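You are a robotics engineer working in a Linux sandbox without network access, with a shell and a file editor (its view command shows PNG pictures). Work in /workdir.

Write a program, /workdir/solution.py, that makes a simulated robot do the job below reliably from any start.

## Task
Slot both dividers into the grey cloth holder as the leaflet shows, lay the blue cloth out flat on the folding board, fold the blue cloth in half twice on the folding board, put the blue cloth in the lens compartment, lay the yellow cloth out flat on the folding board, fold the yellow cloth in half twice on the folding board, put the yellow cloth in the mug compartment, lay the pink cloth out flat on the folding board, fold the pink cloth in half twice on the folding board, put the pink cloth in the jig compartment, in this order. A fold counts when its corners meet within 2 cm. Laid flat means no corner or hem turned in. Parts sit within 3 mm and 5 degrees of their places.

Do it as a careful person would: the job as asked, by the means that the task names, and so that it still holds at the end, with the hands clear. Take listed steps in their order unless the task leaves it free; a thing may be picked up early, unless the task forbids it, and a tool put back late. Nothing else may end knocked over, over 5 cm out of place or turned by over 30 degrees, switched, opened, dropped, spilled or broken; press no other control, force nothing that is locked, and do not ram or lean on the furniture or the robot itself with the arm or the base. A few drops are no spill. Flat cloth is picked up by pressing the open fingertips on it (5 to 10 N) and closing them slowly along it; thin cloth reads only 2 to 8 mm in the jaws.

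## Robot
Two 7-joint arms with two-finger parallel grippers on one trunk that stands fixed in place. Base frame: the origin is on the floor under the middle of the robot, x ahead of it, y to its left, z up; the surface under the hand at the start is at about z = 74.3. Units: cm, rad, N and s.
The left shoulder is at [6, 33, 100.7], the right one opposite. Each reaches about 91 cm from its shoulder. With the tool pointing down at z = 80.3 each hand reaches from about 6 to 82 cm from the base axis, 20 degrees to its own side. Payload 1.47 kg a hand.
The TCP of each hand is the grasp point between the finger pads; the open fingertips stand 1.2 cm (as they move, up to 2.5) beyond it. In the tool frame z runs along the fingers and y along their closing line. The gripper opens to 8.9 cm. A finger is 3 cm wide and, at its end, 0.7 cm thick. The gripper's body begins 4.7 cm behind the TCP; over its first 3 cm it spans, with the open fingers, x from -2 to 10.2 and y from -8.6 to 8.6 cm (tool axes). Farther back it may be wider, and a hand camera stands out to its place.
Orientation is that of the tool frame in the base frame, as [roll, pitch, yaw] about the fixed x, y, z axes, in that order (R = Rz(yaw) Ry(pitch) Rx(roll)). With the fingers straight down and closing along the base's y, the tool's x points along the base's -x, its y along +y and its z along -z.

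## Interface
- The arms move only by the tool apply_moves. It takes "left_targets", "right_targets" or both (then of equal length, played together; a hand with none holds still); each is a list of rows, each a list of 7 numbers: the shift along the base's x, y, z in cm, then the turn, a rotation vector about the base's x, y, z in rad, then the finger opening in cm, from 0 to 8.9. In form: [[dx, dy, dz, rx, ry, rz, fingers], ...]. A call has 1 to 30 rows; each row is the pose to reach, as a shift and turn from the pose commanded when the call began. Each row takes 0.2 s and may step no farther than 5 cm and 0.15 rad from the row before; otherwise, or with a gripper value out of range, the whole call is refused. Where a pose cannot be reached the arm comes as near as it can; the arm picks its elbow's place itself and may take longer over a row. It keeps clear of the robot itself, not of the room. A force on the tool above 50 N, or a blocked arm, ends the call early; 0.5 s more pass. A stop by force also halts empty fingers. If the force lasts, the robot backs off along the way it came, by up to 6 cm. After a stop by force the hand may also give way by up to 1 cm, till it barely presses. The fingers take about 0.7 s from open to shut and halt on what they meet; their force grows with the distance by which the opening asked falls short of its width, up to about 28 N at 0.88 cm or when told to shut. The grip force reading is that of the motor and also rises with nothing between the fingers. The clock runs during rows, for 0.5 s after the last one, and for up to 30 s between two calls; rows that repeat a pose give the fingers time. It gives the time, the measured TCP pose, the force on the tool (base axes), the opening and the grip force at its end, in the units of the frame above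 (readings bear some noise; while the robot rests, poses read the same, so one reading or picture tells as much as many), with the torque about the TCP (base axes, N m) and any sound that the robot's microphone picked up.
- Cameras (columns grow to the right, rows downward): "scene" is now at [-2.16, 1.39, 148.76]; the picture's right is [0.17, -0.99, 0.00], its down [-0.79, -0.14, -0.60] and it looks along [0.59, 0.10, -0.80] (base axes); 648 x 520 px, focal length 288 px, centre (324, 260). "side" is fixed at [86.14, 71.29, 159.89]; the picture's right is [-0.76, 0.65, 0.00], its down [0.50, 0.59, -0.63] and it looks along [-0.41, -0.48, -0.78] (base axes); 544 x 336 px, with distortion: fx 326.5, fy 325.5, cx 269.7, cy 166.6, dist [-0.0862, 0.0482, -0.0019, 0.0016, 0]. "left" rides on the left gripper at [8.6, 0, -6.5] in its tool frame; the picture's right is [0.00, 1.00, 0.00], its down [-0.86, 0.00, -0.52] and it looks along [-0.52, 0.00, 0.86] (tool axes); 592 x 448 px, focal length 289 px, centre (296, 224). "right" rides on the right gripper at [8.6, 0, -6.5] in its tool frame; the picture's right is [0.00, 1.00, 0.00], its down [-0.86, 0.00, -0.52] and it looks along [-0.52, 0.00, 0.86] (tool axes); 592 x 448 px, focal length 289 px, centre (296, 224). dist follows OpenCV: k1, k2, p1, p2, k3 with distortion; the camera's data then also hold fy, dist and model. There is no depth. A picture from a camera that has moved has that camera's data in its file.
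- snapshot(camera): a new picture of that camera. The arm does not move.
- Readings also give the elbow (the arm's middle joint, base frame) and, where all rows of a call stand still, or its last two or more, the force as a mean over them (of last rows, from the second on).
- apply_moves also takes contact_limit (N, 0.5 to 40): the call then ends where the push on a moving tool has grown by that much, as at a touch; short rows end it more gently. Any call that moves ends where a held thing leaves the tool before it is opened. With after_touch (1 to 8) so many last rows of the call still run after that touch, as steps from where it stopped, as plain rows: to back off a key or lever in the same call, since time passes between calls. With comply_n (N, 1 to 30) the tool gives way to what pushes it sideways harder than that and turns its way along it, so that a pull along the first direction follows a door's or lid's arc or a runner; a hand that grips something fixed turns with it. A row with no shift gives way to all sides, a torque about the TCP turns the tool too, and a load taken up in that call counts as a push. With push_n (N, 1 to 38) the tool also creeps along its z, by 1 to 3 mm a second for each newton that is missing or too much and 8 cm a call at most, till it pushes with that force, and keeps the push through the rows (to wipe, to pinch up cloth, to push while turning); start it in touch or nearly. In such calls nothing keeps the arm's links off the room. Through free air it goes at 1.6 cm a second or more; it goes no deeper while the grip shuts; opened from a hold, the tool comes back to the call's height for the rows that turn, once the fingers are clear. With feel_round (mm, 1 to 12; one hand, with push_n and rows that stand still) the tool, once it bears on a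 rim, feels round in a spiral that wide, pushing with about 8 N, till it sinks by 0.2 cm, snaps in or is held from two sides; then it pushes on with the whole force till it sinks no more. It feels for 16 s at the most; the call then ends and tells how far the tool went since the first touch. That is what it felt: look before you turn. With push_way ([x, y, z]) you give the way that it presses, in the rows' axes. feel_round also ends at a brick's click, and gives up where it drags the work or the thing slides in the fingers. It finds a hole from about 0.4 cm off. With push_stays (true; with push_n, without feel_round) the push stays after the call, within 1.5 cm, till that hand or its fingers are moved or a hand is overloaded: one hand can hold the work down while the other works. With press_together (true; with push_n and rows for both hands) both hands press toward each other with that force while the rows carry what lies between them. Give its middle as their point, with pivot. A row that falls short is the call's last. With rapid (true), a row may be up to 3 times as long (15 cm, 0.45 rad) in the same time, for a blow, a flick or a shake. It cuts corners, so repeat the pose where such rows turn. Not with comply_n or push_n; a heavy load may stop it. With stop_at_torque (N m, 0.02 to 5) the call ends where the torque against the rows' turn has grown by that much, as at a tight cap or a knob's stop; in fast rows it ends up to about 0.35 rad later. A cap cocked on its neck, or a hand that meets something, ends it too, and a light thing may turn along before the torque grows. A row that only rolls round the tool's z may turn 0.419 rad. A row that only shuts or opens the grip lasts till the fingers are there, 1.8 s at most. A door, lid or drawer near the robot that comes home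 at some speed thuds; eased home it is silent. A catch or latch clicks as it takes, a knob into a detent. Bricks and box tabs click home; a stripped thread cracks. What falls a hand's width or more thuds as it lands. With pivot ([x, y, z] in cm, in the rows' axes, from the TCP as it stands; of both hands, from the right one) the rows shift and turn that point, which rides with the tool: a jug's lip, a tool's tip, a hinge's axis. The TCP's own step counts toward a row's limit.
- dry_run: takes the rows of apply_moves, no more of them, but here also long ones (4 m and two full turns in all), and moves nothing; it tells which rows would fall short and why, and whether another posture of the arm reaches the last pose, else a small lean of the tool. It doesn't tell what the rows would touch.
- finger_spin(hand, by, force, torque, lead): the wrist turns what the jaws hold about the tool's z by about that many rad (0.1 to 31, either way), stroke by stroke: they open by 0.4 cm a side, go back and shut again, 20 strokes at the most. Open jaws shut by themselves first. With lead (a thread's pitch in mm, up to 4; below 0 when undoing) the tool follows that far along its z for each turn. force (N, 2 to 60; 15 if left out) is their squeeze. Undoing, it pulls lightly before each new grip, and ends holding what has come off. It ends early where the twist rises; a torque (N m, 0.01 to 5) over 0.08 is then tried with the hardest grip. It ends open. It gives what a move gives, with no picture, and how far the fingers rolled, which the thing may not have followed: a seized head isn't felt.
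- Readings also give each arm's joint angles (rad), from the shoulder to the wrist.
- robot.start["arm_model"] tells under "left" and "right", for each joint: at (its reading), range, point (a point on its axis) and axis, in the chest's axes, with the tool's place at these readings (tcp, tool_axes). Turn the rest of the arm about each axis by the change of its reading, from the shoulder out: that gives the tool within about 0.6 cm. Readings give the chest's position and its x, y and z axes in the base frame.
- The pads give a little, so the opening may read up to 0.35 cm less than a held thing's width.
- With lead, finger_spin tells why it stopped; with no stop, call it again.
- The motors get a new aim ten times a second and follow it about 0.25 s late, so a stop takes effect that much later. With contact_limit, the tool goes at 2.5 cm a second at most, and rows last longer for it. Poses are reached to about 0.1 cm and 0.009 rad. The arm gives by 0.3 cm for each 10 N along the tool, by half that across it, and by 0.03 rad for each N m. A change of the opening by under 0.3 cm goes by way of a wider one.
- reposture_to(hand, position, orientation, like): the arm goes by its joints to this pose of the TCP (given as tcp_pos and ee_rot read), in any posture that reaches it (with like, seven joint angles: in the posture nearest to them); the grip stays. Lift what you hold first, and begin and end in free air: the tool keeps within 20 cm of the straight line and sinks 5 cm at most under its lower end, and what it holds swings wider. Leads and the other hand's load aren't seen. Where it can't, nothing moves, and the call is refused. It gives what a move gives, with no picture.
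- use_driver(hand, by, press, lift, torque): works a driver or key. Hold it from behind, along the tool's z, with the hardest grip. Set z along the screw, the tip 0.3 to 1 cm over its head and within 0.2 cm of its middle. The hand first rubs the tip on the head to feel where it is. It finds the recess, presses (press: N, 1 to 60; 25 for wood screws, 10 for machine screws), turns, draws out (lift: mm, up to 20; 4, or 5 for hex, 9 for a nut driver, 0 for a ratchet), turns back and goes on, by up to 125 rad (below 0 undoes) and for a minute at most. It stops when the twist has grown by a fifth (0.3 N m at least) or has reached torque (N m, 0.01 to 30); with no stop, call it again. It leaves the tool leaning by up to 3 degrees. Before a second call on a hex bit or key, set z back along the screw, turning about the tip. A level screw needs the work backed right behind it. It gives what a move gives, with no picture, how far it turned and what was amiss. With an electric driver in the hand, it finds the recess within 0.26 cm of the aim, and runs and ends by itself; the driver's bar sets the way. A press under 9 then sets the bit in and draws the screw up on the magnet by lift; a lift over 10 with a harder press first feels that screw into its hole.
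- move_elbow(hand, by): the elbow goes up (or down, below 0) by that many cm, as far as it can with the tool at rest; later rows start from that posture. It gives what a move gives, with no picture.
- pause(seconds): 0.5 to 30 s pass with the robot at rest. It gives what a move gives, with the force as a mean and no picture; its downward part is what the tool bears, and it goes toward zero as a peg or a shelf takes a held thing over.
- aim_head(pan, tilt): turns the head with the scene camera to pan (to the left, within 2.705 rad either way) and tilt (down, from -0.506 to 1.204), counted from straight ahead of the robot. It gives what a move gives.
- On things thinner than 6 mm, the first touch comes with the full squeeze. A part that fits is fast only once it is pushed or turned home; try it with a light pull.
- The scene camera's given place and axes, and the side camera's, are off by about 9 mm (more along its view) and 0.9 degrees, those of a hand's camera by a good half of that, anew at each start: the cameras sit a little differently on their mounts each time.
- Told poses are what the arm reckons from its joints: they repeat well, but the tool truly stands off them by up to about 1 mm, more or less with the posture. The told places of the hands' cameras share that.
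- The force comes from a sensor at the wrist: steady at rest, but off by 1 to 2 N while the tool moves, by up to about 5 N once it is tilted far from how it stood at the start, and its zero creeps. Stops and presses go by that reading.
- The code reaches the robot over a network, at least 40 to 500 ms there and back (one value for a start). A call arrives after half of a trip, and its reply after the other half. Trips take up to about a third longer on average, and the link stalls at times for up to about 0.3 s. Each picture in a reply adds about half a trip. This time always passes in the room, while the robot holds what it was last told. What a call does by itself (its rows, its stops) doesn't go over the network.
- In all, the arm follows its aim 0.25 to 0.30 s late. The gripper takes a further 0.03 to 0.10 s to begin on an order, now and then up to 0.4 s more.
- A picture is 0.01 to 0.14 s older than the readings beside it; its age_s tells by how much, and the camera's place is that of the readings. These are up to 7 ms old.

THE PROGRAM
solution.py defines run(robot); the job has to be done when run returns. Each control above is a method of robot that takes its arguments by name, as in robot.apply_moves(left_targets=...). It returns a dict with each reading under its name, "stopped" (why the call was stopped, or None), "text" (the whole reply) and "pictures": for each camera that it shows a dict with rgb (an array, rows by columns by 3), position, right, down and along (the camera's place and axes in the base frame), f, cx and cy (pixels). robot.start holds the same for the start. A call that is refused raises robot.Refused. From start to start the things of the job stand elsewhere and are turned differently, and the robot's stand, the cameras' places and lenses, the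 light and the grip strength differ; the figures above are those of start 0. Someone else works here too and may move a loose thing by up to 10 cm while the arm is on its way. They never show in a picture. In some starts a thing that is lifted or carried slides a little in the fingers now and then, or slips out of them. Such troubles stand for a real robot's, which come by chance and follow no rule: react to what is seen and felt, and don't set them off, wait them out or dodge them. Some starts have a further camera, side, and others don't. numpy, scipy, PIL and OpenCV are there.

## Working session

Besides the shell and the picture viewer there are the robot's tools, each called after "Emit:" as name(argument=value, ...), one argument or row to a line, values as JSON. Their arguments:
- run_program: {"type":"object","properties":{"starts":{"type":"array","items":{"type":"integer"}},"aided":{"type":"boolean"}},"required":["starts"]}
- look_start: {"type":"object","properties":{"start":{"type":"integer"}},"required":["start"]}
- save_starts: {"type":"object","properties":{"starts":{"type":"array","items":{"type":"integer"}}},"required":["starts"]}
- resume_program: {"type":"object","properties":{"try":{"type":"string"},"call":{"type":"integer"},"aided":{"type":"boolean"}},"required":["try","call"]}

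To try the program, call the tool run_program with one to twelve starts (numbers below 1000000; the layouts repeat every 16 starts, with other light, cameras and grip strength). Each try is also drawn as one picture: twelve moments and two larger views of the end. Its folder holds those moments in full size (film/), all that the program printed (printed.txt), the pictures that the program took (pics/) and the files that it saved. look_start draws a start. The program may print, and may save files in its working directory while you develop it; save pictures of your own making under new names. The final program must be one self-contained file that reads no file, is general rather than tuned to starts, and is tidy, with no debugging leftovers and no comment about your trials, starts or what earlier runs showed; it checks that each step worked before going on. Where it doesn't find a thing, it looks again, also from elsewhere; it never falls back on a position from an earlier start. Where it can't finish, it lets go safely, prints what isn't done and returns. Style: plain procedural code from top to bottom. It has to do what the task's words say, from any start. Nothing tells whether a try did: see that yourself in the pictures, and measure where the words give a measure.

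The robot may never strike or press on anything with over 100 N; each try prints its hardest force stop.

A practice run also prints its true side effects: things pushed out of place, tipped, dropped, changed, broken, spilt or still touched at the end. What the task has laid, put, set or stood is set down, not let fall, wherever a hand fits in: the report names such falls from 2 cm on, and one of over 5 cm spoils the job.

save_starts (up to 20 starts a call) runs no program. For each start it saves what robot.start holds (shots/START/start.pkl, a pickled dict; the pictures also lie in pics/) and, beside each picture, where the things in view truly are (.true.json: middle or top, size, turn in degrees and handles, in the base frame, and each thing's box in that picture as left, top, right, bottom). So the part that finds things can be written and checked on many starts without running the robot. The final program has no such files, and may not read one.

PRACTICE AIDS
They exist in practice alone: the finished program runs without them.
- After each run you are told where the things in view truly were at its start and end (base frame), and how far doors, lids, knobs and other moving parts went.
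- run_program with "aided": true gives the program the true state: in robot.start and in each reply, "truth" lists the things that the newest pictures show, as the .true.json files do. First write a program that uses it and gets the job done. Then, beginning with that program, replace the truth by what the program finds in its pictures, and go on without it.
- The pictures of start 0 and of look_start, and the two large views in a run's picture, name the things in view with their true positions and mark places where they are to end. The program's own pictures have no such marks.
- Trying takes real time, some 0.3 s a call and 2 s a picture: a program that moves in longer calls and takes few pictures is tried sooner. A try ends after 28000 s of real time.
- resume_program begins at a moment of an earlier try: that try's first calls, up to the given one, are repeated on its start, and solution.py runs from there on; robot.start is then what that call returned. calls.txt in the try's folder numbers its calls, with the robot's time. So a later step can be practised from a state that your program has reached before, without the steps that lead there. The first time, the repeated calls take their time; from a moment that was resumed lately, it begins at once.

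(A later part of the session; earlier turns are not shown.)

```bash
cd /workdir; cat exp/dbg.py exp/c3.py exp/known.py exp/once.py exp/nodiv.py; ls exp; cat exp/e23.py; cat t12.py
```

```text
import time, pickle, builtins
def log(*a):
    with open("log.txt", "a") as f: f.write(" ".join(map(str, a)) + "\n")
def rnd(a, n=2): return np.round(np.asarray(a, float), n).tolist()
DBG = {"n": 0, "truth": None, "calls": 0}
_send = send
def send(job, rows, **options):
    import inspect
    t = time.time()
    r = _send(job, rows, **options)
    DBG["truth"] = r.get("truth") or DBG["truth"]; DBG["calls"] += 1
    who = ">".join([f.function for f in inspect.stack(0)[1:5] if f.function not in ("move", "g", "<module>", "_run_code", "_run_module_as_main")][:2][::-1])
    s = f"  #{DBG['calls']} [{who}] t={r['time']}"
    for h in rows:
        s += f" | {h[0]} {rnd(job['pose'][h][:6])} F={r[h+'_wrist_force']} o={r[h+'_opening']} g={r[h+'_grasp_force']}"
        if DBG.get("joints"): s += f" T={r[h+'_ft_torque']} j={rnd(r[h+'_joint angles'])}"
    extra = [l[:170] for l in r["text"].split("\n") if not l.startswith(("time", "stops so far", "left_", "right_", "chest", "head pan", "left joints", "right joints"))]
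    extra = ["TOUCH" if "changed by as much as was asked" in e else "!! " + e for e in extra]
    log(s, *extra)
    if DBG.get('show'): show(DBG['show'])
    return r
_photo = photo
def photo(job, camera):
    r = job["robot"].snapshot(camera=camera); DBG["calls"] += 1
    p = dict(r["pictures"][camera], camera=camera)
    DBG["truth"] = r.get("truth") or DBG["truth"]
    DBG["n"] += 1
    p["id"] = DBG["n"]
    d = dict(p, truth=r.get("truth"), mount={h: m.copy() for h, m in job["mount"].items()}, pose={h: q.copy() for h, q in job["pose"].items()}, tag=DBG.get("tag"),
             known={k: job[k] for k in ("board", "holder", "shoulder", "tint") if k in job})
    d["rgb"] = cv2.imencode(".png", p["rgb"])[1]
    pickle.dump(d, open(f"p{DBG['n']:03d}.pkl", "wb"))
    log(f"  #{DBG['calls']} photo p{DBG['n']:03d} {camera} {DBG.get('tag')}")
    return p
def truth(name):
    T = DBG["truth"]
    for t in (T["things"] if isinstance(T, dict) else T or []):
        if t["name"] == name: return t
def show(name):
    t = truth(name)
    log("   TRUTH", name, None if t is None else {k: t[k] for k in t if k not in ("name", "box", "size")})
def short(r):
    if isinstance(r, np.ndarray): return rnd(r) if r.size < 20 else r.shape
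    if isinstance(r, (float, np.floating)): return round(float(r), 2)
    if isinstance(r, np.bool_): return bool(r)
    if isinstance(r, (tuple, list)): return [short(x) for x in r[:6]]
    if isinstance(r, dict): return "view" if "rgb" in r else "job" if "robot" in r else {k: short(x) for k, x in r.items()}
    return r
def traced(*names):
    for name in names:
        def wrap(f, name):
            def g(*a, **k):
                old = DBG.get("tag"); DBG["tag"] = name
                try: r = f(*a, **k)
                finally: DBG["tag"] = old
                log("@" + name, *[x for x in a if isinstance(x, str)], "->", str(short(r)).replace(",", "").replace("'", "")[:300]); return r
            return g
        globals()[name] = wrap(globals()[name], name)
def layout():
    return int(np.argmin(np.linalg.norm(np.array([[50.0, 13.5, 42.8, 45.5], [50.0, -1.5, 42.3, 26.6], [40.0, -21.5, 33.3, 11.3], [50.0, 13.5, 42.8, 45.9], [45.0, -6.5, 35.3, 20.9], [45.0, 3.5, 35.7, 30.3], [50.0, 3.5, 42.0, 37.3], [45.0, -1.5, 37.6, 30.0], [45.0, 3.5, 39.4, 35.0], [45.0, 3.5, 37.0, 34.0], [45.0, 3.5, 38.0, 36.1], [45.0, 3.5, 36.4, 34.9], [50.0, 13.5, 40.8, 45.5], [40.0, -31.5, 34.0, 3.1], [50.0, 8.5, 44.8, 41.0], [55.0, 3.5, 50.0, 34.2]]) - (truth("folding board")["top"][:2] + truth("blue cloth")["centre"][:2]), axis=1)))
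import os, json
START = int(os.getcwd().split("start")[-1].split("_")[0]) if "start" in os.getcwd() else 0
def mark(job, c, tag):
    t = truth(c + " cloth")
    if t is None: return
    with open("marks.jsonl", "a") as f:
        f.write(json.dumps(dict(start=START, c=c, round=DBG.get("round", 0), call=DBG["calls"], pic=DBG["n"], stage=DBG.get("stage"), tag=tag, K=rnd(np.array(t["own_corners"]) - job["board"][:3]), open=t["lies_open"], top=round(t["top_z"] - 74.3, 1),
            hands={h: rnd(job["pose"][h][:3] - job["board"][:3]) + [job["reply"][h + "_opening"]] for h in HANDS}, V=V, t=job["reply"]["time"])) + "\n")
def snap(job, hands, tag):
    old = DBG.get("tag"); DBG["tag"] = "z " + tag
    for h in hands: photo(job, h)
    DBG["tag"] = old
def stage(name, c):
    DBG["stage"] = name; DBG["colour"] = c; DBG["tag"] = name + " " + c
def closeup(job, hand, c, xy, tag):
    old = DBG.get("tag"); DBG["tag"] = "c " + tag + " " + c
    look_at(job, hand, [*xy, job["board"][2]], 19)
    DBG["tag"] = old
def corners(c): return np.array(truth(c + " cloth")["own_corners"])[:, :2]
KNOWN = {0: {'mount': {'left': [0.686728893037338, 0.2852685420144246, 0.31852363857296506, -0.011061793020575555, -0.006466524819119706, -0.0005466859512868856], 'right': [-0.1793128363145419, -0.2838646952596092, 0.23255345347593886, 0.002159790018092569, -0.005222611029342372, 0.005160632761524252]}, 'board': [50.01939986526895, 13.367141805811453, 74.34000349276548, -0.0008899234203666515], 'holder': [52.50607981538224, -23.554146667306178, 74.51168896435868, -0.0004801551440326105], 'front': -18.94999999999987, 'level': {'left': 74.38000165526655, 'right': 74.30000533026438}}, 1: {'mount': {'left': [0.18292902889282026, -0.036831341443672984, 0.20981737781427184, -0.005827333504543683, -0.0012836835350824073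, 0.004407087674585116], 'right': [0.039461735607596166, -0.2689172273408127, 0.40688517781774025, -0.0015047624287204517, -0.00376540195737258, 0.0033130603646247783]}, 'board': [50.095217185175464, -1.576888820132659, 74.27001535723811, -0.0023418865794383762], 'holder': [52.5883802856675, -38.62102270075759, 74.40734504094671, -0.0011986272894850382], 'front': -19.049999999999873, 'level': {'left': 74.24002270721654, 'right': 74.30000800725968}}, 10: {'mount': {'left': [-0.20748856657266607, -0.054719903237077365, -1.0379466633115702, 0.0054382925483127285, 0.003154220322566219, 0.00692377303165364], 'right': [-0.22435750234194893, -0.06339412651814787, -0.05743807511953605, -0.001124103021098553, 0.008171326890441609, 0.004404590185610818]}, 'board': [44.9676591023787, 3.4712810475492675, 74.27502071122052, 0.0011242199981798145], 'holder': [47.51637881103608, -33.5296619121496, 74.3845581860329, 0.0017223988038682586], 'front': -18.94999999999987, 'level': {'left': 74.28002071122052, 'right': 74.27002071122051}}, 13: {'mount': {'left': [0.06576568344355653, -0.4377341422102287, -1.0958428731709322, 0.001887506271643813, 0.0056766811521275756, -0.0017140334019548733], 'right': [0.02506651945810422, 0.26992984300474954, -0.5343347339676037, -0.004726121829306074, 0.007087335041273665, -0.00606352715501635]}, 'board': [39.89539861952646, -31.43212930357444, 74.3431956862535, 0.00046969234153661915], 'holder': [42.40788334930544, -68.47656878327832, 74.49710473009436, 9.836737280437109e-05], 'front': -18.94999999999987, 'level': {'left': 74.38638604224262, 'right': 74.30000533026438}}, 14: {'mount': {'left': [-0.07329995804237853, -0.021499567106794473, -0.11451561207729478, 0.0032748035746081117, -0.0019308306805015415, -0.006698654614578901], 'right': [0.1403573514143649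, 0.9838392727477707, -0.6108247183430259, 0.002190702699765975, -0.003782400391073357, 0.0026578889547893433]}, 'board': [49.91885735358881, 8.517312020250987, 74.2900191457155, 0.00066080674610284], 'holder': [52.52678046101257, -28.50458840004876, 74.39158415477162, 0.0012682951897930422], 'front': -18.94999999999987, 'level': {'left': 74.29001145525666, 'right': 74.29002683617435}}, 15: {'mount': {'left': [0.48895065112101416, 0.3731780317076807, -0.06169873654480799, -0.0017731472664603812, 0.01019505591678742, 0.005765376059046134], 'right': [-0.1573865403383916, 0.5685983615378866, -0.550239542259779, 0.0028656188836813255, -0.006559424028808837, 0.0048680382700762425]}, 'board': [54.97688269341856, 3.510759782474318, 74.28000555726359, 0.0009951557056725644], 'holder': [57.46361470848618, -33.47575333372624, 74.44706942216791, 0.001463777535085399], 'front': -18.94999999999987, 'level': {'left': 74.27000800725968, 'right': 74.29000310726752}}, 2: {'mount': {'left': [-0.06576080962492427, 0.0388726424478986, -0.17959676447647782, -0.0014644280775117468, -0.005208844006745213, 0.005590731061879428], 'right': [-0.010995462835234568, 0.050213619207577706, -0.8043500932281245, 0.0038862317424589246, -0.0006070787943014367, 0.007132472520559532]}, 'board': [40.01452875038292, -21.52006056045306, 74.32000092926614, 0.001874757459727597], 'holder': [42.48179621100452, -58.47761925613949, 74.41437588073595, 0.0010952734653660245], 'front': -18.94999999999987, 'level': {'left': 74.36000142826539, 'right': 74.28000043026688}}, 4: {'mount': {'left': [0.20906370523199685, -0.4229497847635492, 0.1678578731976464, 0.017947391732111923, 0.004859579653644424, -0.00034241514308016316], 'right': [0.43636198015557304, -0.0360898814754628, -0.2948812685074934, -0.004353353046104984,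 0.006975167468981515, -0.0028613649311102925]}, 'board': [44.96813119667472, -6.281248514549981, 74.27000655526162, 0.0006704071453629669], 'holder': [47.60932600631187, -43.37738498302051, 74.42373176383, 0.0021905223106531615], 'front': -18.94999999999987, 'level': {'left': 74.28000800725968, 'right': 74.26000510326355}}, 5: {'mount': {'left': [0.2791991456279988, -0.2989800991281316, 0.08460260572417669, 0.0016317526443720433, 0.0025104556594439144, 0.0015654695823005761], 'right': [-0.05363508387593444, 0.24403664743092982, -0.4237966230501857, -0.0072726438213539, 0.004757276387040904, 0.0034200323611462166]}, 'board': [44.924248912045705, 3.3929566051967766, 74.29001596971895, 0.00039020240589086527], 'holder': [47.479180904492225, -33.5105102472634, 74.35118002790576, -0.0003540560737096327], 'front': -18.94999999999987, 'level': {'left': 74.28002683617436, 'right': 74.30000510326356}}, 6: {'mount': {'left': [-0.31212173258095866, 0.19397875495064065, -0.14744925899443811, -0.0075915695745883685, -0.002499674053237332, 0.00015576132050427845], 'right': [0.46696670064793677, 0.35368077685025573, 1.0960654381800372, 0.0034350453535312063, -0.006201466793638097, -0.0027954747367583957]}, 'board': [49.94663751593249, 3.4970091126096836, 74.29502806116083, -0.0006273802923498138], 'holder': [52.53662004210933, -33.50061781686597, 74.46689429532773, -0.0005080251981180277], 'front': -18.94999999999987, 'level': {'left': 74.28003541110115, 'right': 74.31002071122052}}, 7: {'mount': {'left': [0.1546744164931009, 0.566848852222531, 0.642443924273515, -0.0016953901373392359, 0.00777721534550909, -0.0035734388025324914], 'right': [-0.1785241247266561, -0.17891722409738703, -0.19617853983475383, 0.0022872546160650044, 0.005200116983042871, 0.0006504860871272251]}, 'board': [44.96944455393079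, -1.4854162197506273, 74.2500143592401, -0.0001284073376651142], 'holder': [47.38274677320058, -38.54883537156593, 74.43221015166361, 0.0007796931452720024], 'front': -18.94999999999987, 'level': {'left': 74.30002071122051, 'right': 74.20000800725968}}, 9: {'mount': {'left': [-0.32632730027327994, 0.21814274243308124, -0.5049240600345811, -0.0015726853908014317, -0.0008205856675012039, -0.004652333357512912], 'right': [0.3067892668296103, -0.2912342986043047, -0.35968763185478103, 0.0056154413578651235, 0.011821974144326126, -0.009247492601409052]}, 'board': [45.04725488295308, 3.4795441203721973, 74.33501435924009, 0.0006825688676726216], 'holder': [47.60536907938772, -33.47550452018341, 74.44317366857075, -0.0007601142570678749], 'front': -18.94999999999987, 'level': {'left': 74.33000800725968, 'right': 74.34002071122052}}}
def resumed(robot):
    job = connect(robot); k = KNOWN[START]
    job["mount"] = {h: np.array(m) for h, m in k["mount"].items()}
    job["board"], job["holder"] = np.array(k["board"]), np.array(k["holder"])
    job["table"] = job["board"][2] - BOARD_THICK; job["level"] = k["level"]; job["front"] = k["front"]; job["others"] = []
    return job
def dump(job, colour):
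    stage("dump", colour)
    for _ in range(3):
        o = find_cloth(job, colour, job["board"][:2]); m = middle_of(o)
        if holder_gap(job, m) < 0: return
        park(job, ["left"]); grip = pose(m, job["board"][2], 0, opening=6)
        if hover(job, {"right": grip}) and pinch(job, "right", grip, (0, 0)):
            u = from_frame(job["holder"], [8.6, -8.6, 0])[:2]; q = pose(m, 98, 0)
            move(job, {"right": [q, changed(q, xy=u), changed(q, xy=u, z=80)]}); let_cloth_go(job, ["right"]); return
        let_cloth_go(job, ["right"])
def put_away(job, colour):
    place = None; DBG["limit"] = job["reply"]["time"] + LIMIT
    try:
        for n in range(3):
            DBG["round"] = n; variants(job, colour, n); stage("L", colour)
            outline = lay_out(job, colour, place); place = job["board"][:2]
            stage("F1", colour); DBG["bad"] = 0
            outline = fold_once(job, colour, outline, n)
            if outline is not None or DBG["bad"]: break
        DBG["limit"] = 1e9
        stage("F2", colour)
        if outline is not None: outline = fold_again(job, colour, outline)
        stage("S", colour)
        if outline is not None and stow(job, colour, outline): return
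    except Unfinished as e:
        log("@FAIL", colour, e)
    DBG["limit"] = 1e9
    if colour != "pink": dump(job, colour)
def shake_out(job, *a):
    DBG["bad"] = 1
_find_cloth = find_cloth
def find_cloth(job, *a):
    if job["reply"]["time"] > END or DBG["stage"] == "L" and job["reply"]["time"] > DBG["limit"]: raise Unfinished("time")
    return _find_cloth(job, *a)
def slot_divider(job, colour): pass
base.py
c1.py
c2.py
c3.py
dbg.py
e1.py
e10.py
e11.py
e12.py
e13.py
e14.py
e15.py
e16.py
e17.py
e18.py
e19.py
e2.py
e20.py
e21.py
e22.py
e23.py
e24.py
e3.py
e4.py
e5.py
e6.py
e7.py
e8.py
e9.py
known.py
nodiv.py
once.py
q.py
sol042.py
v.py
LIMIT, END = 420, 1500
STARTS = [130, 141, 128, 129, 132, 133, 135, 137, 142, 143, 131, 136]
def variants(job, colour, n):
    j = 3 * STARTS.index(START) + list(LABELS).index(colour)
    V.update(shake=j % 2, lift=(0.25, 0.55)[j // 2 % 2], crease=j // 4 % 2, pin=int((j + j // 4) % 4 > 0), d2=(2.5, 3.1)[(j + j // 2 + j // 8) % 2])
from zs import *
P=dict(thr=0.012,noise=1.5,lev=0.72,arm=3.0)
def layer_tips(view, colour, corner, outward):
    points = level_grid(corner[:2] - 7, corner[:2] + 7, corner[2], 15)
    share = cloth_share(view, colour)
    light = resample(view, np.log(view["rgb"].astype(np.float32).max(axis=2) + 5), points)[0]
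    covered = resample(view, share, points)[0] > 0.5
    inner = cv2.erode(covered.astype(np.uint8), np.ones((7, 7))) > 0
    detail = cv2.GaussianBlur(light, (0, 0), 1.2) - cv2.GaussianBlur(light, (0, 0), 3.5)
    slopes = np.dstack(np.gradient(detail)[::-1])
    slopes /= max(P['thr'], P['noise'] * 1.48*np.median(np.abs(slopes[inner])))
    P['n']=1.48*np.median(np.abs(np.dstack(np.gradient(detail)[::-1])[inner]))
    slopes[~inner] = 8 * np.dstack(np.gradient(cv2.GaussianBlur(np.float32(covered), (0, 0), 1.2))[::-1])[~inner]
    arms = np.zeros((2, *light.shape))
    for arm, side in zip(arms, (1, -1)):
        for angle in outward + side * np.pi / 4 + np.linspace(-0.4, 0.4, 13):
            line = np.zeros((101, 101), np.float32)
            cv2.line(line, (50, 50), np.int32(50.5 + 15*P['arm'] * heading(angle + side * np.pi / 2)), 1)
            np.maximum(arm, cv2.filter2D(np.clip(-slopes @ heading(angle), 0, 1), -1, line / line.sum()), out=arm)
    P['arms']=arms
    return points[(arms.min(axis=0) > P['lev']) & (np.linalg.norm(points-corner,axis=2)<4.5), :2]
def cases(runs,stage):
    for name,c,p,K in samples(runs,stage):
        z=74.3+(0.4 if stage=='F1' else 0.7)
        o=cloth_outline(p,c,z)
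        if o is None: continue
        F=quadrangle(o)
        for G in ([K[:2],K[2:]] if stage=='F1' else [K]):
            if D(G)>6: continue
            j=np.linalg.norm(F-G[:,:2].mean(0),axis=1).argmin()
            yield name,c,p,G,np.append(F[j],z),bearing(unit(F[j]-F[j-1])+unit(F[j]-F[(j+1)%4]))
def show(name,c,p,G,corner,out,k=19,half=5):
    T=layer_tips(p,c,corner,out); est=D(T[::max(1,len(T)//300)]) if len(T) else -1
    mid=corner[:2]-1.5*heading(out)
    pts=level_grid(mid-half,mid+half,corner[2],k); im=resample(p,p['rgb'].astype(np.float32),pts)[0]; mask=resample(p,cloth_share(p,c),pts)[0]>0.5
    g=im.mean(axis=2); med=np.median(g[mask])
    im=np.clip(np.where(mask[...,None],np.clip((g/med-1)*2.5+1,0.2,2)[...,None]*np.array([130,130,130]),[60,90,60]),0,255).astype(np.uint8)
    for q in T:
        u=((q-mid+half)*k).round().astype(int)
        if u.min()>=0 and u.max()<len(im): im[u[1],u[0]]=(0,200,255)
    for q in G:
        u=(on_level(p,project(p,q),corner[2])[:2]-mid+half)*k; cv2.circle(im,tuple(int(x) for x in u.round()),2,(255,0,0),-1)
    return D(G),est,label(label(up(im),f"{name} {P['n']:.4f}"),f"{D(G):.1f} est {est:.1f}",30)
if __name__=='__main__':
    for a in sys.argv[3:]: P[a.split('=')[0]]=float(a.split('=')[1])
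    R=sorted((show(*x) for x in cases([int(a) for a in sys.argv[1].split(',')],sys.argv[2])),key=lambda r:-r[0])
    print(' '.join(f'{a:.1f}/{b:.1f}' for a,b,_ in R)); mont([r[2] for r in R[:40]],'view/a.png',8,1)
```

```bash
cd /workdir; for d in runs/049_*; do echo $d; grep -E "^@DROP|@retrieve|@stand_up|!!|@set_on|@FAIL" $d/printed.txt | cut -c1-150; done | head -90
```

```text
runs/049_start144
runs/049_start145
runs/049_start146
runs/049_start148
runs/049_start149
runs/049_start150
runs/049_start151
runs/049_start154
runs/049_start157
runs/049_start159
```

```bash
cd /workdir; for d in runs/049_*; do echo $d; grep -E "@DROP|@retrieve|@stand_up|!!|@set_on|@FAIL" $d/log.txt | cut -c1-100 | tr '\n' ';'; echo; done | head -90; cat src/30_survey.py | sed -n 1,216p
```

```text
runs/049_start144
@DROP 0 0.78;@retrieve_divider -> None;@DROP 1 0.89;
runs/049_start145
@DROP 0 0.44;@retrieve_divider -> None;@DROP 1 0.24;  #124 [slot_divider>set_on_board] t=261.8 | r [46.16, -4.55, 84.35, 0.64, 0.51, 0.35] F=[0.0, -0.1,;
runs/049_start146
@DROP 0 0.78;  #51 [set_on_board>rise] t=116.6 | r [42.7, -62.76, 81.67, 1.57, 0.0, 0.02] F=[0.5, 0.2, 1.0] o=0.0;@DROP 1 0.74;@retrieve_divider -> None;@stand_up -> None;
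runs/049_start148
@DROP 0 0.71;@DROP 1 0.12;  #117 [set_on_board>rise] t=213.3 | r [63.83, -13.18, 83.47, 1.56, -0.01, -0.0] F=[0.4, -0.4, -0.4];@retrieve_divider -> None;@retrieve_divider -> None;
runs/049_start149
  #43 [fetch_divider>cut] t=89.5 | r [64.19, 0.08, 80.85, 1.57, 0.01, 0.0] F=[0.2, -0.9, 2.5] o=0.0 ;@DROP 0 0.57;@DROP 1 0.76;  #116 [retrieve_divider>set_on_board] t=240.0 | r [49.46, -6.22, 84.44, 0.91, -0.0, 0.0] F=[-0.8, 3;@retrieve_divider -> None;@retrieve_divider -> None;@stand_up -> None;
runs/049_start150
@DROP 0 0.72;@DROP 1 0.45;@retrieve_divider -> None;
runs/049_start151
@DROP 0 0.81;@DROP 1 0.26;
runs/049_start154
@DROP 0 0.74;@DROP 1 0.28;  #117 [set_on_board>touch_down] t=238.6 | r [44.88, 0.15, 76.55, 0.0, 0.0, -0.0] F=[-0.3, -0.2, -0.;@retrieve_divider -> None;
runs/049_start157
@DROP 0 0.97;@DROP 1 0.84;@retrieve_divider -> None;
runs/049_start159
@DROP 0 1.01;@DROP 1 0.26;
# ---------------------------------------------------------------- board and holder

def thin_lines(view):
    """Per pixel, how much brighter it is than a dark, grey ground close around it."""
    grey = cv2.GaussianBlur(view["rgb"].astype(np.float32).mean(axis=2), (0, 0), 0.7)
    ground = cv2.morphologyEx(grey, cv2.MORPH_OPEN, np.ones((7, 7)))
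    return (grey - ground) / (ground + 10)


def find_board(view, z):
    """The folding board's frame, from its white grid, or None."""
    points = level_grid((5, -90), (100, 90), z, 4)
    lines, _ = resample(view, thin_lines(view), points)
    lines = cv2.GaussianBlur(np.minimum(lines, 0.12), (0, 0), 1.2)[::2, ::2]
    patch = level_grid((-20, -20), (20.1, 20.1), 0, 2)
    best, frame = 0.7, None
    for yaw in np.radians(np.arange(-44, 46, 2)):
        local = np.abs(into_frame(np.array([0, 0, 0, yaw]), patch.reshape(-1, 3))[:, :2])
        off = np.minimum(local, np.abs(local - GRID)).min(axis=1)
        inside = local.max(axis=1) < GRID + 1
        pattern = np.exp(-(off / 0.6) ** 2) * inside
        pattern = (pattern - pattern[inside].mean()) * inside
        pattern = (pattern / pattern[pattern > 0].sum() / 0.04).reshape(patch.shape[:2])
        _, score, _, (i, j) = cv2.minMaxLoc(cv2.filter2D(lines, -1, pattern, borderType=cv2.BORDER_CONSTANT))
        if score > best:
            best, frame = score, np.append(points[2 * j, 2 * i], yaw)
    return frame


def board_crossings(view, frame):
    """The crossings of the board's white lines, as pairs of place on the board and pixel."""
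    lines = thin_lines(view)
    across = np.arange(-0.9, 0.91, 0.03)
    along = np.concatenate([np.arange(-11.5, -1, 0.1), np.arange(1.1, 11.55, 0.1)])
    fitted = {}
    for axis, place in itertools.product((0, 1), (-GRID, 0, GRID)):
        local = np.zeros((len(along), len(across), 3))
        local[..., axis], local[..., 1 - axis] = np.meshgrid(place + across, along)
        strip, seen = resample(view, lines, from_frame(frame, local.reshape(-1, 3)).reshape(local.shape))
        strip = gaussian_filter1d(strip.reshape(-1, 7, len(across)).mean(axis=1), 2, axis=1)
        good = seen.reshape(len(strip), -1).all(axis=1) & (strip.max(axis=1) - np.median(strip, axis=1) > 0.06)
        weight = np.maximum(strip - 0.6 * strip.max(axis=1, keepdims=True), 0) + 1e-9
        found, at = weight @ across / weight.sum(axis=1), along.reshape(-1, 7).mean(axis=1)
        for slack in (0.4, 0.15, 0.06, 0.06):
            if good.sum() < 17:
                break
            line = np.polyfit(at[good], found[good], 1)
            good &= np.abs(np.polyval(line, at) - found) < slack
        else:
            fitted[axis, place] = line + [0, place]
    pairs = []
    for x, y in itertools.product((-GRID, 0, GRID), repeat=2):
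        if (0, x) in fitted and (1, y) in fitted:
            (a, b), (c, d) = fitted[0, x], fitted[1, y]
            crossing = np.append(np.linalg.solve([[1, -a], [-c, 1]], [b, d]), 0)
            pairs.append(((x, y, 0), project(view, from_frame(frame, crossing))))
    return pairs


def find_labels(view, z):
    """The middles of the coloured labels on the holder's floor that this view shows whole."""
    found = {}
    for colour in LABELS:
        for outline in patches(colourfulness(view, colour) > (0.42 if colour == "yellow" else 0.3), 60):
            if not in_picture(view, outline).all():
                continue
            hull = cv2.convexHull(on_level(view, outline, z)[:, :2].astype(np.float32))
            short, long = sorted(cv2.minAreaRect(hull)[1])
            if abs(short - 4) < 0.9 and abs(long - 10) < 1 and cv2.contourArea(hull) > 0.85 * short * long:
                found[colour] = np.append(middle_of(hull), z)
    return found


def holder_frame(labels):
    """The holder's frame from two or three of its labels, or None if they do not fit it."""
    if len(labels) < 2:
        return None
    seen = np.array(list(labels.values()))
    own = np.array([LABELS[colour] for colour in labels])
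    a, b = (own - own.mean(axis=0)) @ [1, 1j, 0], (seen - seen.mean(axis=0)) @ [1, 1j, 0]
    frame = np.array([0, 0, 0, np.angle(np.vdot(a, b))])
    frame[:3] = (seen - from_frame(frame, own)).mean(axis=0)
    return frame if np.abs(seen - from_frame(frame, own)).max() < 1.0 else None


def calibrate(job, sightings):
    """Fit both hand cameras' mounts and the frames of board and holder to all sightings."""
    def unpack(x):
        mounts = {"left": x[:6], "right": x[6:12]}
        return mounts, {"board": np.insert(x[12:15], 2, job["board"][2]), "holder": x[15:19]}

    def misfit(x):
        mounts, frames = unpack(x)
        errors = [x[:12] / np.tile([0.6, 0.6, 0.6, 0.012, 0.012, 0.012], 2) * 1.5]
        for picture, thing, pairs in sightings:
            own, pixels = map(np.array, zip(*pairs))
            errors.append((project(mounted(picture, mounts), from_frame(frames[thing], own)) - pixels).ravel())
        return np.concatenate(errors)

    first = np.concatenate([np.zeros(12), job["board"][[0, 1, 3]], job["holder"]])
    fit = least_squares(misfit, first, loss="soft_l1", x_scale="jac")
    job["mount"], frames = unpack(fit.x)
    job.update(frames)
    return np.median(np.abs(fit.fun[12:]))


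def parked(job, hand):
    """A pose that leaves the board to the other hand and in view of the head."""
    place = from_frame(job["board"], [-3, 36 * SIDE[hand], 30])
    return pose(place, place[2], azimuth(job, hand, place), opening=WIDE)


def park(job, hands=HANDS):
    ways = {h: parked(job, h) for h in hands}
    ways = {h: q for h, q in ways.items() if np.linalg.norm((q - job["pose"][h])[:3]) > 2}
    if ways:
        move(job, ways)
    for hand in hands:
        untwist(job, hand)


def head_search(job, finder):
    """What the finder makes of the head's picture, turning the head if need be, or None."""
    found = finder(look(job, "scene"))
    if found is None:
        first = job["reply"]["head pan, tilt"]
        for pan in (0.45, -0.45, 0.9, -0.9):
            job["robot"].aim_head(pan=first[0] + pan, tilt=first[1])
            found = finder(look(job, "scene"))
            if found is not None:
                break
        job["robot"].aim_head(pan=first[0], tilt=first[1])
    return found


def hand_search(job, finder, places):
    """What the finder makes of a close look at one of these places, or None."""
    for place in places:
        hand = min(HANDS, key=lambda h: np.linalg.norm(parked(job, h)[:3] - place))
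        park(job, [OTHER[hand]])
        found = finder(look_at(job, hand, place, 46))
        if found is not None:
            return found
    return None


def locate_board(job):
    def finder(view):
        return find_board(view, WORK_LEVEL)

    for _ in range(3):
        job["board"] = head_search(job, finder)
        if job["board"] is not None:
            return
        move(job, {h: changed(job["pose"][h], by=(0, 15 * SIDE[h], 0)) for h in HANDS})
    raise Unfinished("the folding board is not to be seen")


def locate_holder(job):
    def finder(view):
        return holder_frame(find_labels(view, job["board"][2]))

    job["holder"] = head_search(job, finder)
    if job["holder"] is None:
        job["holder"] = hand_search(job, finder, from_frame(job["board"], [[0, y, 0] for y in (-35, -50, 35)]))
    if job["holder"] is None:
        raise Unfinished("the cloth holder is not to be seen")


def views_round(job, hand, frame, height):
    """Looks at a place from both sides with the hand turned alike, and from above with it turned."""
    ahead = azimuth(job, hand, frame)
    for swing, aside in ((-1.3, 0), (0, -12), (0, 12), (1.3, 0)):
        target = frame[:3] + np.append(aside * heading(ahead + np.pi / 2), 0)
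        yield look_at(job, hand, target, height, ahead + swing, -0.1 * heading(ahead + swing))


def front_edge(job, pictures):
    """Where the table ends in front of the board: the place along the board's x at which the brightness jumps."""
    local = level_grid((-28, -14), (-BOARD / 2 - 0.7, 14), -BOARD_THICK, 10)
    points = from_frame(job["board"], local.reshape(-1, 3)).reshape(local.shape)
    jumps = 0
    for picture in pictures:
        grey, seen = resample(mounted(picture, job["mount"]), picture["rgb"].astype(np.float32).mean(axis=2), points)
        jumps += (np.diff(grey, axis=1) * (seen[:, 1:] & seen[:, :-1])).sum(axis=0)
    return local[0, np.abs(gaussian_filter1d(jumps, 1)).argmax(), 0] + 0.05


def survey(job):
    """Find board and holder, feel the board's height and calibrate the hand cameras on them."""
    locate_board(job)
    park(job)
    locate_holder(job)
    sightings = []
    job["level"] = {}
    for hand in HANDS:
        park(job, [OTHER[hand]])
        for view in views_round(job, hand, job["board"], 38):
            seen = find_board(view, job["board"][2])
            if seen is not None and np.linalg.norm(seen - job["board"]) < 7:
                job["board"] = seen
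                sightings.append((view, "board", board_crossings(view, seen)))
        move(job, {hand: within_reach(job, hand, pose(job["board"], job["board"][2] + 3, job["pose"][hand][3] - 0.7))})
        touch_down(job, hand, job["board"][2] - 3, step=0.45)
        job["level"][hand] = job["pose"][hand][2]
        rise(job, [hand], job["level"][hand] + 15)
    for view in views_round(job, "right", job["holder"], 30):
        labels = find_labels(view, job["holder"][2])
        sightings.append((view, "holder", [(LABELS[c], project(view, labels[c])) for c in labels]))
    job["board"][2] = np.mean(list(job["level"].values()))
    job["table"] = job["board"][2] - BOARD_THICK
    if calibrate(job, [s for s in sightings if s[2]]) > 2:
        raise Unfinished("the views of board and holder do not agree")
    job["front"] = front_edge(job, [picture for picture, thing, _ in sightings if thing == "board"])
```

```bash
cd /workdir; cat src/40_dividers.py; grep -h "!!" runs/049_*/log.txt | sed 's/.*\] t=/t=/' | cut -c1-330
```

```text
# ---------------------------------------------------------------- dividers

def divider_outlines(view, colour, z, slack):
    """Outlines, as if at this height, of what has a divider's colour and about its length."""
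    points = level_grid(view["eye"][:2] - (40, 95), view["eye"][:2] + 95, z, 3)
    strength = colourfulness(view, colour) / 0.3
    if colour == "orange":      # its glow tints the table and the dark rack
        strength *= 0.55 * (view["rgb"][..., 0] > 0.33 * np.median(view["rgb"]))
    strength = cv2.morphologyEx(strength, cv2.MORPH_CLOSE, np.ones((5, 5)))
    for outline in patches(resample(view, strength, points)[0] > 1, 100):
        rough = points[outline[:, 1], outline[:, 0], :2]
        short, long = sorted(cv2.minAreaRect(rough.astype(np.float32))[1])
        if short < 12 and abs(long - DIVIDER_LENGTH) < slack:
            fine = level_grid(rough.min(axis=0) - 1, rough.max(axis=0) + 1, z, 20)
            outline = patches(resample(view, strength, fine)[0] > 1, 0)[0]
            yield fine[outline[:, 1], outline[:, 0], :2]


def find_divider(view, colour, z, slack):
    """The middle and yaw of a divider's top edge, if it is seen whole near this height, or None."""
    for outline in divider_outlines(view, colour, z, slack + 3):
        edge = outline - view["eye"][:2]
        along = np.linalg.svd(edge - edge.mean(axis=0), full_matrices=False)[2][0]
        away = np.array([-along[1], along[0]])
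        away *= np.sign(edge.mean(axis=0) @ away)
        u, v = edge @ along, edge @ away
        far = (v > v.mean()) & (np.abs(u - u.mean()) < 13)
        for limit in (0.4, 0.2, 0.1):
            line = np.polyfit(u[far], v[far], 1)
            off = np.abs(np.polyval(line, u) - v)
            far = (v > v.mean()) & (off < max(limit * slack, np.percentile(off, 5)))
        ends = u[off < 0.4 * slack]
        if far.sum() < 400 or abs(np.ptp(ends) - DIVIDER_LENGTH) > slack:
            continue
        mid = (ends.min() + ends.max()) / 2
        middle = view["eye"][:2] + mid * along + (np.polyval(line, mid) - DIVIDER_THICK / 2) * away
        return np.array([*middle, z, bearing(along + line[0] * away)])
    return None


def divider_view(job, frame, slant=0.17):
    """A close look at a divider, from a little before its face."""
    facing = wrapped(frame[3] + np.pi / 2, azimuth(job, "right", frame), np.pi)
    return look_at(job, "right", frame[:3] - np.append(5 * heading(facing), 0), 30, facing, slant * heading(facing))


def edge_grip(top, yaw, offset, lean, pitch=0.0):
    """The pose that holds an upright divider by its top edge, some way back from its middle."""
    along = np.append(heading(yaw), 0)
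    axes = Rotation.from_rotvec(pitch * along).as_matrix() @ tool_axes(pose(top, 0, yaw, lean * along))
    return pose_of(top[:3] - offset * along - [0, 0, 2.6 - lean], axes, yaw, 0)


def plan_divider(job, frame, seat):
    """Hand, grip and seated pose for a divider, with the hand as upright as its reach allows."""
    def comfortable(hand, q):
        return 21 < stretch(job, hand, q) < ARM_LENGTH - 1.2 and abs(q[3] - azimuth(job, hand, q)) < 2.5

    def yaws(hand, place):
        ahead = azimuth(job, hand, place)
        return sorted((wrapped(place[3] + flip, ahead) for flip in (0, np.pi)), key=lambda yaw: abs(yaw - ahead))

    holds = itertools.product(HANDS, (3.5, 5, 6.5, 8, 9.5), np.arange(0, 0.61, 0.1), np.arange(-8, 9) * 0.03)
    for hand, offset, lean, pitch in sorted(holds, key=lambda h: 3 * SIDE[h[0]] + h[1] / 6 + 2 * h[2] + 90 * h[3] ** 2):
        pairs = itertools.product(yaws(hand, frame), yaws(hand, seat))
        for yaw, seat_yaw in sorted(pairs, key=lambda pair: round(abs(pair[0] - pair[1]) / 1.5)):
            grip, seated = edge_grip(frame, yaw, offset, lean, pitch), edge_grip(seat, seat_yaw, offset, lean)
            if comfortable(hand, grip) and comfortable(hand, dipped(seated, seat, DIP, 0)):
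                return hand, grip, seated
    raise Unfinished("it stands out of reach")


def holds_divider(job, hand):
    return abs(job["reply"][hand + "_opening"] - DIVIDER_THICK) < 0.25


def dipped(q, seat, tilt, depth):
    """A seated pose, raised and tipped so that the divider's near end is this deep under the rim."""
    along = np.append(heading(q[3]), 0)
    corner = seat[:3] - DIVIDER_LENGTH / 2 * along - [0, 0, DIVIDER_HEIGHT]
    return changed(swung(q, corner, tilt * np.cross(along, UP)), by=(0, 0, DIVIDER_HEIGHT - depth))


def fetch_divider(job, hand, grip, seated, seat):
    """Pick the divider up and bring it over its slots. True if it is still held there."""
    park(job, [OTHER[hand]])
    ready = changed(grip, opening=2.4)
    move(job, {hand: [changed(ready, by=(*-4 * heading(azimuth(job, hand, grip)), 11)), changed(ready, by=(0, 0, 4))]})
    if not move(job, {hand: ready}, step=1, contact_limit=6):
        return False
    set_fingers(job, [hand], 0, 3)
    if not holds_divider(job, hand):
        return False
    move(job, {hand: changed(grip, by=(0, 0, 2.5))}, step=0.8)
    along = heading(seated[3])
    offset, lean = (seat - seated[:4])[:2] @ along, seated[4:6] @ along
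    over = [edge_grip(seat + [0, 0, 6.5, 0], yaw, offset, lean) for yaw in np.linspace(grip[3], seated[3], 6)]
    move(job, {hand: [changed(grip, z=over[0][2]), *over]}, step=3.5)
    return holds_divider(job, hand)


def pitching_torque(job, hand):
    """The torque on the hand that would turn a held divider in its own plane."""
    return np.array(job["reply"][hand + "_ft_torque"]) @ tool_axes(job["pose"][hand])[:, 1]


def insert_divider(job, hand, seated, seat):
    """Dip the near end into its slot, keep it against the wall and lower the far end into the other."""
    back = -np.append(heading(seated[3]), 0)
    first = changed(dipped(seated, seat, DIP, 1.1), by=-0.3 * back)
    move(job, {hand: changed(first, by=(0, 0, 2.2))}, step=0.7, hold=2)
    free = pitching_torque(job, hand)
    move(job, {hand: first}, step=0.5, hold=2)
    if abs(pitching_torque(job, hand) - free) > 0.24:
        return False
    if move(job, {hand: changed(first, by=1.2 * back)}, step=0.06, contact_limit=3):
        return False
    shift = (job["pose"][hand] - first)[:3] @ back - 0.3
    level = changed(dipped(seated, seat, 0, 1.3), by=(shift + 0.12) * back)
    move(job, {hand: level}, step=0.2, turn=0.012, push_n=3, push_way=back.tolist())
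    level = changed(job["pose"][hand], by=-0.06 * back)
    move(job, {hand: changed(level, z=seated[2] - 0.3)}, step=0.3, comply_n=1.5, contact_limit=12)
    return holds_divider(job, hand) and job["pose"][hand][2] < seated[2] + 0.9


def let_divider_go(job, hand):
    """Open the fingers a little and draw the hand back along them."""
    set_fingers(job, [hand], np.clip(job["reply"][hand + "_opening"] + 1.2, 2.4, WIDE), 3)
    q = job["pose"][hand]
    move(job, {hand: changed(q, by=-4.5 * tool_axes(q)[:, 2])}, step=1.5)
    rise(job, [hand], job["board"][2] + 13)


def set_on_board(job, hand, middle, yaw, aside, goal_yaw):
    """Carry the divider that is held with this middle and yaw to a place on the board, and set it down."""
    rise(job, [hand], job["board"][2] + 10, step=1)
    place = from_frame(job["board"], [0, aside, 0])
    over = changed(commanded(job, hand), by=place[:2] - middle[:2])
    turn = wrapped(job["board"][3] + goal_yaw - yaw, azimuth(job, hand, place) - over[3], np.pi)
    way = [swung(over, place, angle * UP) for angle in np.linspace(0, turn, 6)]
    move(job, {hand: [*(within_reach(job, hand, q) for q in way), changed(way[-1], z=place[2] + 5.5)]}, step=3.5)
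    touch_down(job, hand, place[2] - 1, force=9)


def pressed_home(job, seat):
    """Press on both ends of a divider. True if they are both level with the holder's rim."""
    yaw = wrapped(seat[3] + np.pi / 2, azimuth(job, "right", seat), np.pi)
    rise(job, ["right"], seat[2] + 6)
    for end in (-13, 13):
        over = within_reach(job, "right", pose(seat[:2] + end * heading(seat[3]), seat[2] + 6, yaw))
        move(job, {"right": [over, changed(over, z=seat[2] + 1.2)]})
        top = touch_down(job, "right", seat[2] - 0.7, force=8)
        rise(job, ["right"], seat[2] + 6)
        if top is None or top > seat[2] + 0.38:
            return False
    return True


def sits_in_slots(job, colour, seat):
    frame = find_divider(divider_view(job, seat), colour, seat[2], 1.5)
    if frame is None:
        return False
    askew = abs(wrapped(frame[3] - seat[3], 0, np.pi)) * DIVIDER_LENGTH / 2
    return abs(into_frame(seat, frame[:3])[1]) + askew < 0.55 and pressed_home(job, frame)


def sight_divider(job, colour):
    """Roughly where a divider is, or None."""
    def finder(view):
        return find_divider(view, colour, job["board"][2] + DIVIDER_HEIGHT, 5)

    park(job)
    frame = head_search(job, finder)
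    if frame is None:
        places = from_frame(job["board"], [[16, 0, 0], [16, -20, 0], [16, 20, 0]])
        frame = hand_search(job, finder, [job["holder"][:3], *places])
    return frame


def locate_divider(job, colour):
    """Where a divider stands, from a close look, or None."""
    frame = sight_divider(job, colour)
    for _ in range(3):
        if frame is None:
            break
        view = divider_view(job, frame)
        close = find_divider(view, colour, frame[2], 1.5)
        if close is not None and np.linalg.norm((close - frame)[:2]) < 5:
            return close
        frame = find_divider(view, colour, frame[2], 5)
    return None


def divider_pose(job, colour, frame):
    """A divider's middle and the directions of its length and its top edge, however it lies near a frame; or None."""
    box = np.array(list(itertools.product((-0.5, 0.5), repeat=3))) * (DIVIDER_LENGTH, DIVIDER_HEIGHT, DIVIDER_THICK)
    ways = heading(frame[3] + bearing(heading(np.arange(24) * np.pi / 12) * [[1], [4]]))
    views = [divider_view(job, frame, slant) for slant in (0.25, -0.05, -0.35)]
    sights = [(view, outline) for view in views for outline in divider_outlines(view, colour, frame[2], 8)]
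    if len(sights) < 2:
        return None

    def misfit(x):
        corners = x[:3] + Rotation.from_euler("xyz", x[3:]).apply(box)
        hidden = np.concatenate([(on_level(view, project(view, corners), frame[2])[:, :2] @ ways).max(axis=0)
                                 - (outline @ ways).max(axis=0) for view, outline in sights])
        return np.where(hidden > 0, 0.4 * np.tanh(hidden / 0.4), hidden)

    fits = [least_squares(misfit, [*frame[:2], frame[2] - 2, roll, 0, frame[3]], loss="soft_l1", f_scale=0.2)
            for roll in (-0.8, 0, 0.8, 1.6)]
    best = min(fits, key=lambda fit: fit.cost).x
    middle, (along, up, _) = best[:3], Rotation.from_euler("xyz", best[3:]).as_matrix().T
    patch = level_grid((-1, 0.7), (1, 1.7), 0, 10)[..., :2] @ [along, up]
    solid = [sum(resample(view, colourfulness(view, colour), middle + side * patch)[0].mean(axis=0).min() for view in views)
             for side in (NOTCH[colour], -NOTCH[colour])]
    return middle, along, up if solid[0] < solid[1] else -up


def grip_across(job, hand, grip):
    """Lower the open fingers on both sides of a divider, to the grip or the ground, and shut them. True if they hold it."""
    park(job, [OTHER[hand]])
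    if move(job, {hand: [within_reach(job, hand, changed(grip, by=(0, 0, 14))), changed(grip, by=(0, 0, 6))]}):
        touch_down(job, hand, grip[2], step=0.4)
        set_fingers(job, [hand], 0, 8)
    return job["opening"][hand] == 0 and job["reply"][hand + "_opening"] > 0.15


def between_hands(job):
    """The place across the board that both hands reach well."""
    return np.clip(midline(job), -10, 10)


def retrieve_divider(job, middle, along, up):
    """Bring a fallen divider on to the board; or, if the fingers have no room beside it, slide it away from the walls."""
    yaw, across = bearing(along), unit(np.cross(UP, along))
    width, height = DIVIDER_THICK + DIVIDER_HEIGHT * np.abs([up @ across, up[2]])

    def room(point):
        gaps = [wall_gap(job, point + s * (width / 2 + 1.2) * across) for s in np.linspace(-1, 1, 9)]
        return min(*gaps, 2.0) if point[2] < job["board"][2] + DIVIDER_HEIGHT else 2.0

    def effort(hand, offset):
        point = middle + offset * along
        return max(np.linalg.norm((point - job["shoulder"][hand])[:2]), 66) + abs(offset) / 6 + SIDE[hand] - 9 * room(point)

    hand, offset = min(itertools.product(HANDS, (0, 4, -4, 7, -7)), key=lambda hold: effort(*hold))
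    point, level = middle + offset * along, np.cross(along, np.append(heading(yaw), 0))
    if room(point) < 1.9:
        shift = max((-3.5 * across, 3.5 * across), key=lambda s: wall_gap(job, point + s))
        press = pose(point, point[2] + height / 2, wrapped(yaw + np.pi / 2, azimuth(job, hand, point), np.pi), opening=4)
        slide(job, {hand: [press, changed(press, by=shift)]})
        return
    grip = pose(point, point[2] - min(height / 2 + 1.1, 2.6 - height / 2), wrapped(yaw, azimuth(job, hand, point), np.pi),
                opening=max(width + 0.8, 2.4))
    if grip_across(job, hand, reaching(job, hand, swung(grip, point, -level))):
        move(job, {hand: within_reach(job, hand, changed(swung(job["pose"][hand], point, level), by=(0, 0, 5)))}, step=1)
        set_on_board(job, hand, middle, yaw, between_hands(job), 0)
    let_divider_go(job, hand)


def stand_up(job, middle, along, up):
    """One hand lifts the flat divider and tips it halfway up; the other takes its top edge and stands it on the board."""
    yaw = wrapped(bearing(along), job["board"][3], np.pi)
    ahead = np.append(heading(yaw), 0)
    taker = "left" if np.cross(ahead, up)[2] > 0 else "right"
    hand, halfway = OTHER[taker], SIDE[taker] * np.pi / 4 * ahead
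    if grip_across(job, hand, pose(middle + 3.5 * ahead, job["board"][2] - 1, yaw, opening=DIVIDER_HEIGHT + 1.2)):
        held = changed(job["pose"][hand], by=(0, 0, 7))
        middle = np.append(held[:2] - 3.5 * ahead[:2], job["board"][2] + 7 + DIVIDER_THICK)
        upright = edge_grip(middle + DIVIDER_HEIGHT / 2 * UP, yaw, 3.5, 0.2)
        way = [swung(changed(upright, by=(0, 0, z), opening=2.4), middle, -halfway) for z in (12, 4, 0)]
        if (move(job, {hand: [held, swung(held, middle, halfway)]}, step=1.5) and move(job, {taker: way[:2]})
                and move(job, {taker: way[2]}, step=1, contact_limit=6)):
            set_fingers(job, [taker], 0, 3)
            snap(job, ["scene", taker], "handover")  #D
        if holds_divider(job, taker):
            hand, held = taker, upright
        let_divider_go(job, OTHER[hand])
        park(job, [OTHER[hand]])
        move(job, {hand: held})
        set_on_board(job, hand, middle, yaw, 0, np.pi / 2)
    let_divider_go(job, hand)


def right_divider(job, colour):
    """If a divider has fallen, stand it up again."""
    for _ in range(6):
        frame = sight_divider(job, colour)
        found = None if frame is None else divider_pose(job, colour, frame)
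        if found is None:
            continue
        middle, along, up = found
        log("@pose", rnd(middle), rnd(along), rnd(up)); show(colour + " divider")  #D
        ends = middle + np.outer((-1, 1), DIVIDER_LENGTH / 2 * along)
        height = ends[:, 2].max() - job["board"][2]
        if abs(up[2]) > 0.97 and height < DIVIDER_HEIGHT / 2 + 0.9:
            return
        if height < 0.9 and np.all(np.abs(on_board(job, ends) - (0, between_hands(job))) < (DIVIDER_LENGTH / 2 + 3, 3)):
            stand_up(job, middle, along, up)
        else:
            retrieve_divider(job, middle, along, up)


def slot_divider(job, colour):
    home = job["holder"] + [0, 0, 0, SLOTS[colour]]
    home[2] = job["level"]["right"] + HOLDER_FLOOR + DIVIDER_HEIGHT
    for aside, askew in ((0, 0), (0, 0), (0, 0), (0, 1), (0, -1), (1, 0), (-1, 0), (0, 0), (0, 0)):
        frame = locate_divider(job, colour)
        if frame is not None:
            seat = home + [*0.25 * aside * heading(home[3] + np.pi / 2), 0, 0.015 * askew]
            hand, grip, seated = plan_divider(job, frame, seat)
            inserted = fetch_divider(job, hand, grip, seated, seat) and insert_divider(job, hand, seated, seat)
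            if not inserted and holds_divider(job, hand):
                set_on_board(job, hand, seat, seat[3], 0, np.pi / 2)
            let_divider_go(job, hand)
            park(job, ["left"])
            if inserted and sits_in_slots(job, colour, seat):
                job["slotted"] += 1
                return
        right_divider(job, colour)
    raise Unfinished("it would not go into its slots")


t=261.8 | r [46.16, -4.55, 84.35, 0.64, 0.51, 0.35] F=[0.0, -0.1, -1.1] o=0.4 g=25.6 !! right hand out of reach, approached as far as the arm can: row 18 (row 18: joint 3, 5, 7 at its end (1 is at the shoulder); short by 0.6 cm and 0.105 rad)
t=116.6 | r [42.7, -62.76, 81.67, 1.57, 0.0, 0.02] F=[0.5, 0.2, 1.0] o=0.0 g=22.1 !! stopped in row 5 (right hand): the held thing left the tool; the commanded pose is now the measured one
t=213.3 | r [63.83, -13.18, 83.47, 1.56, -0.01, -0.0] F=[0.4, -0.4, -0.4] o=0.0 g=21.7 !! stopped in row 1 (right hand): the held thing left the tool; the commanded pose is now the measured one
t=89.5 | r [64.19, 0.08, 80.85, 1.57, 0.01, 0.0] F=[0.2, -0.9, 2.5] o=0.0 g=22.8 !! stopped in row 3 (right hand): the held thing left the tool; the commanded pose is now the measured one
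t=240.0 | r [49.46, -6.22, 84.44, 0.91, -0.0, 0.0] F=[-0.8, 3.2, 0.0] o=0.0 g=21.9 !! heard: thud !! stopped in row 10 (right hand): the held thing left the tool; the commanded pose is now the measured one
t=238.6 | r [44.88, 0.15, 76.55, 0.0, 0.0, -0.0] F=[-0.3, -0.2, -0.8] o=0.41 g=25.8 !! stopped in row 15 (right hand): the held thing left the tool; the commanded pose is now the measured one
```

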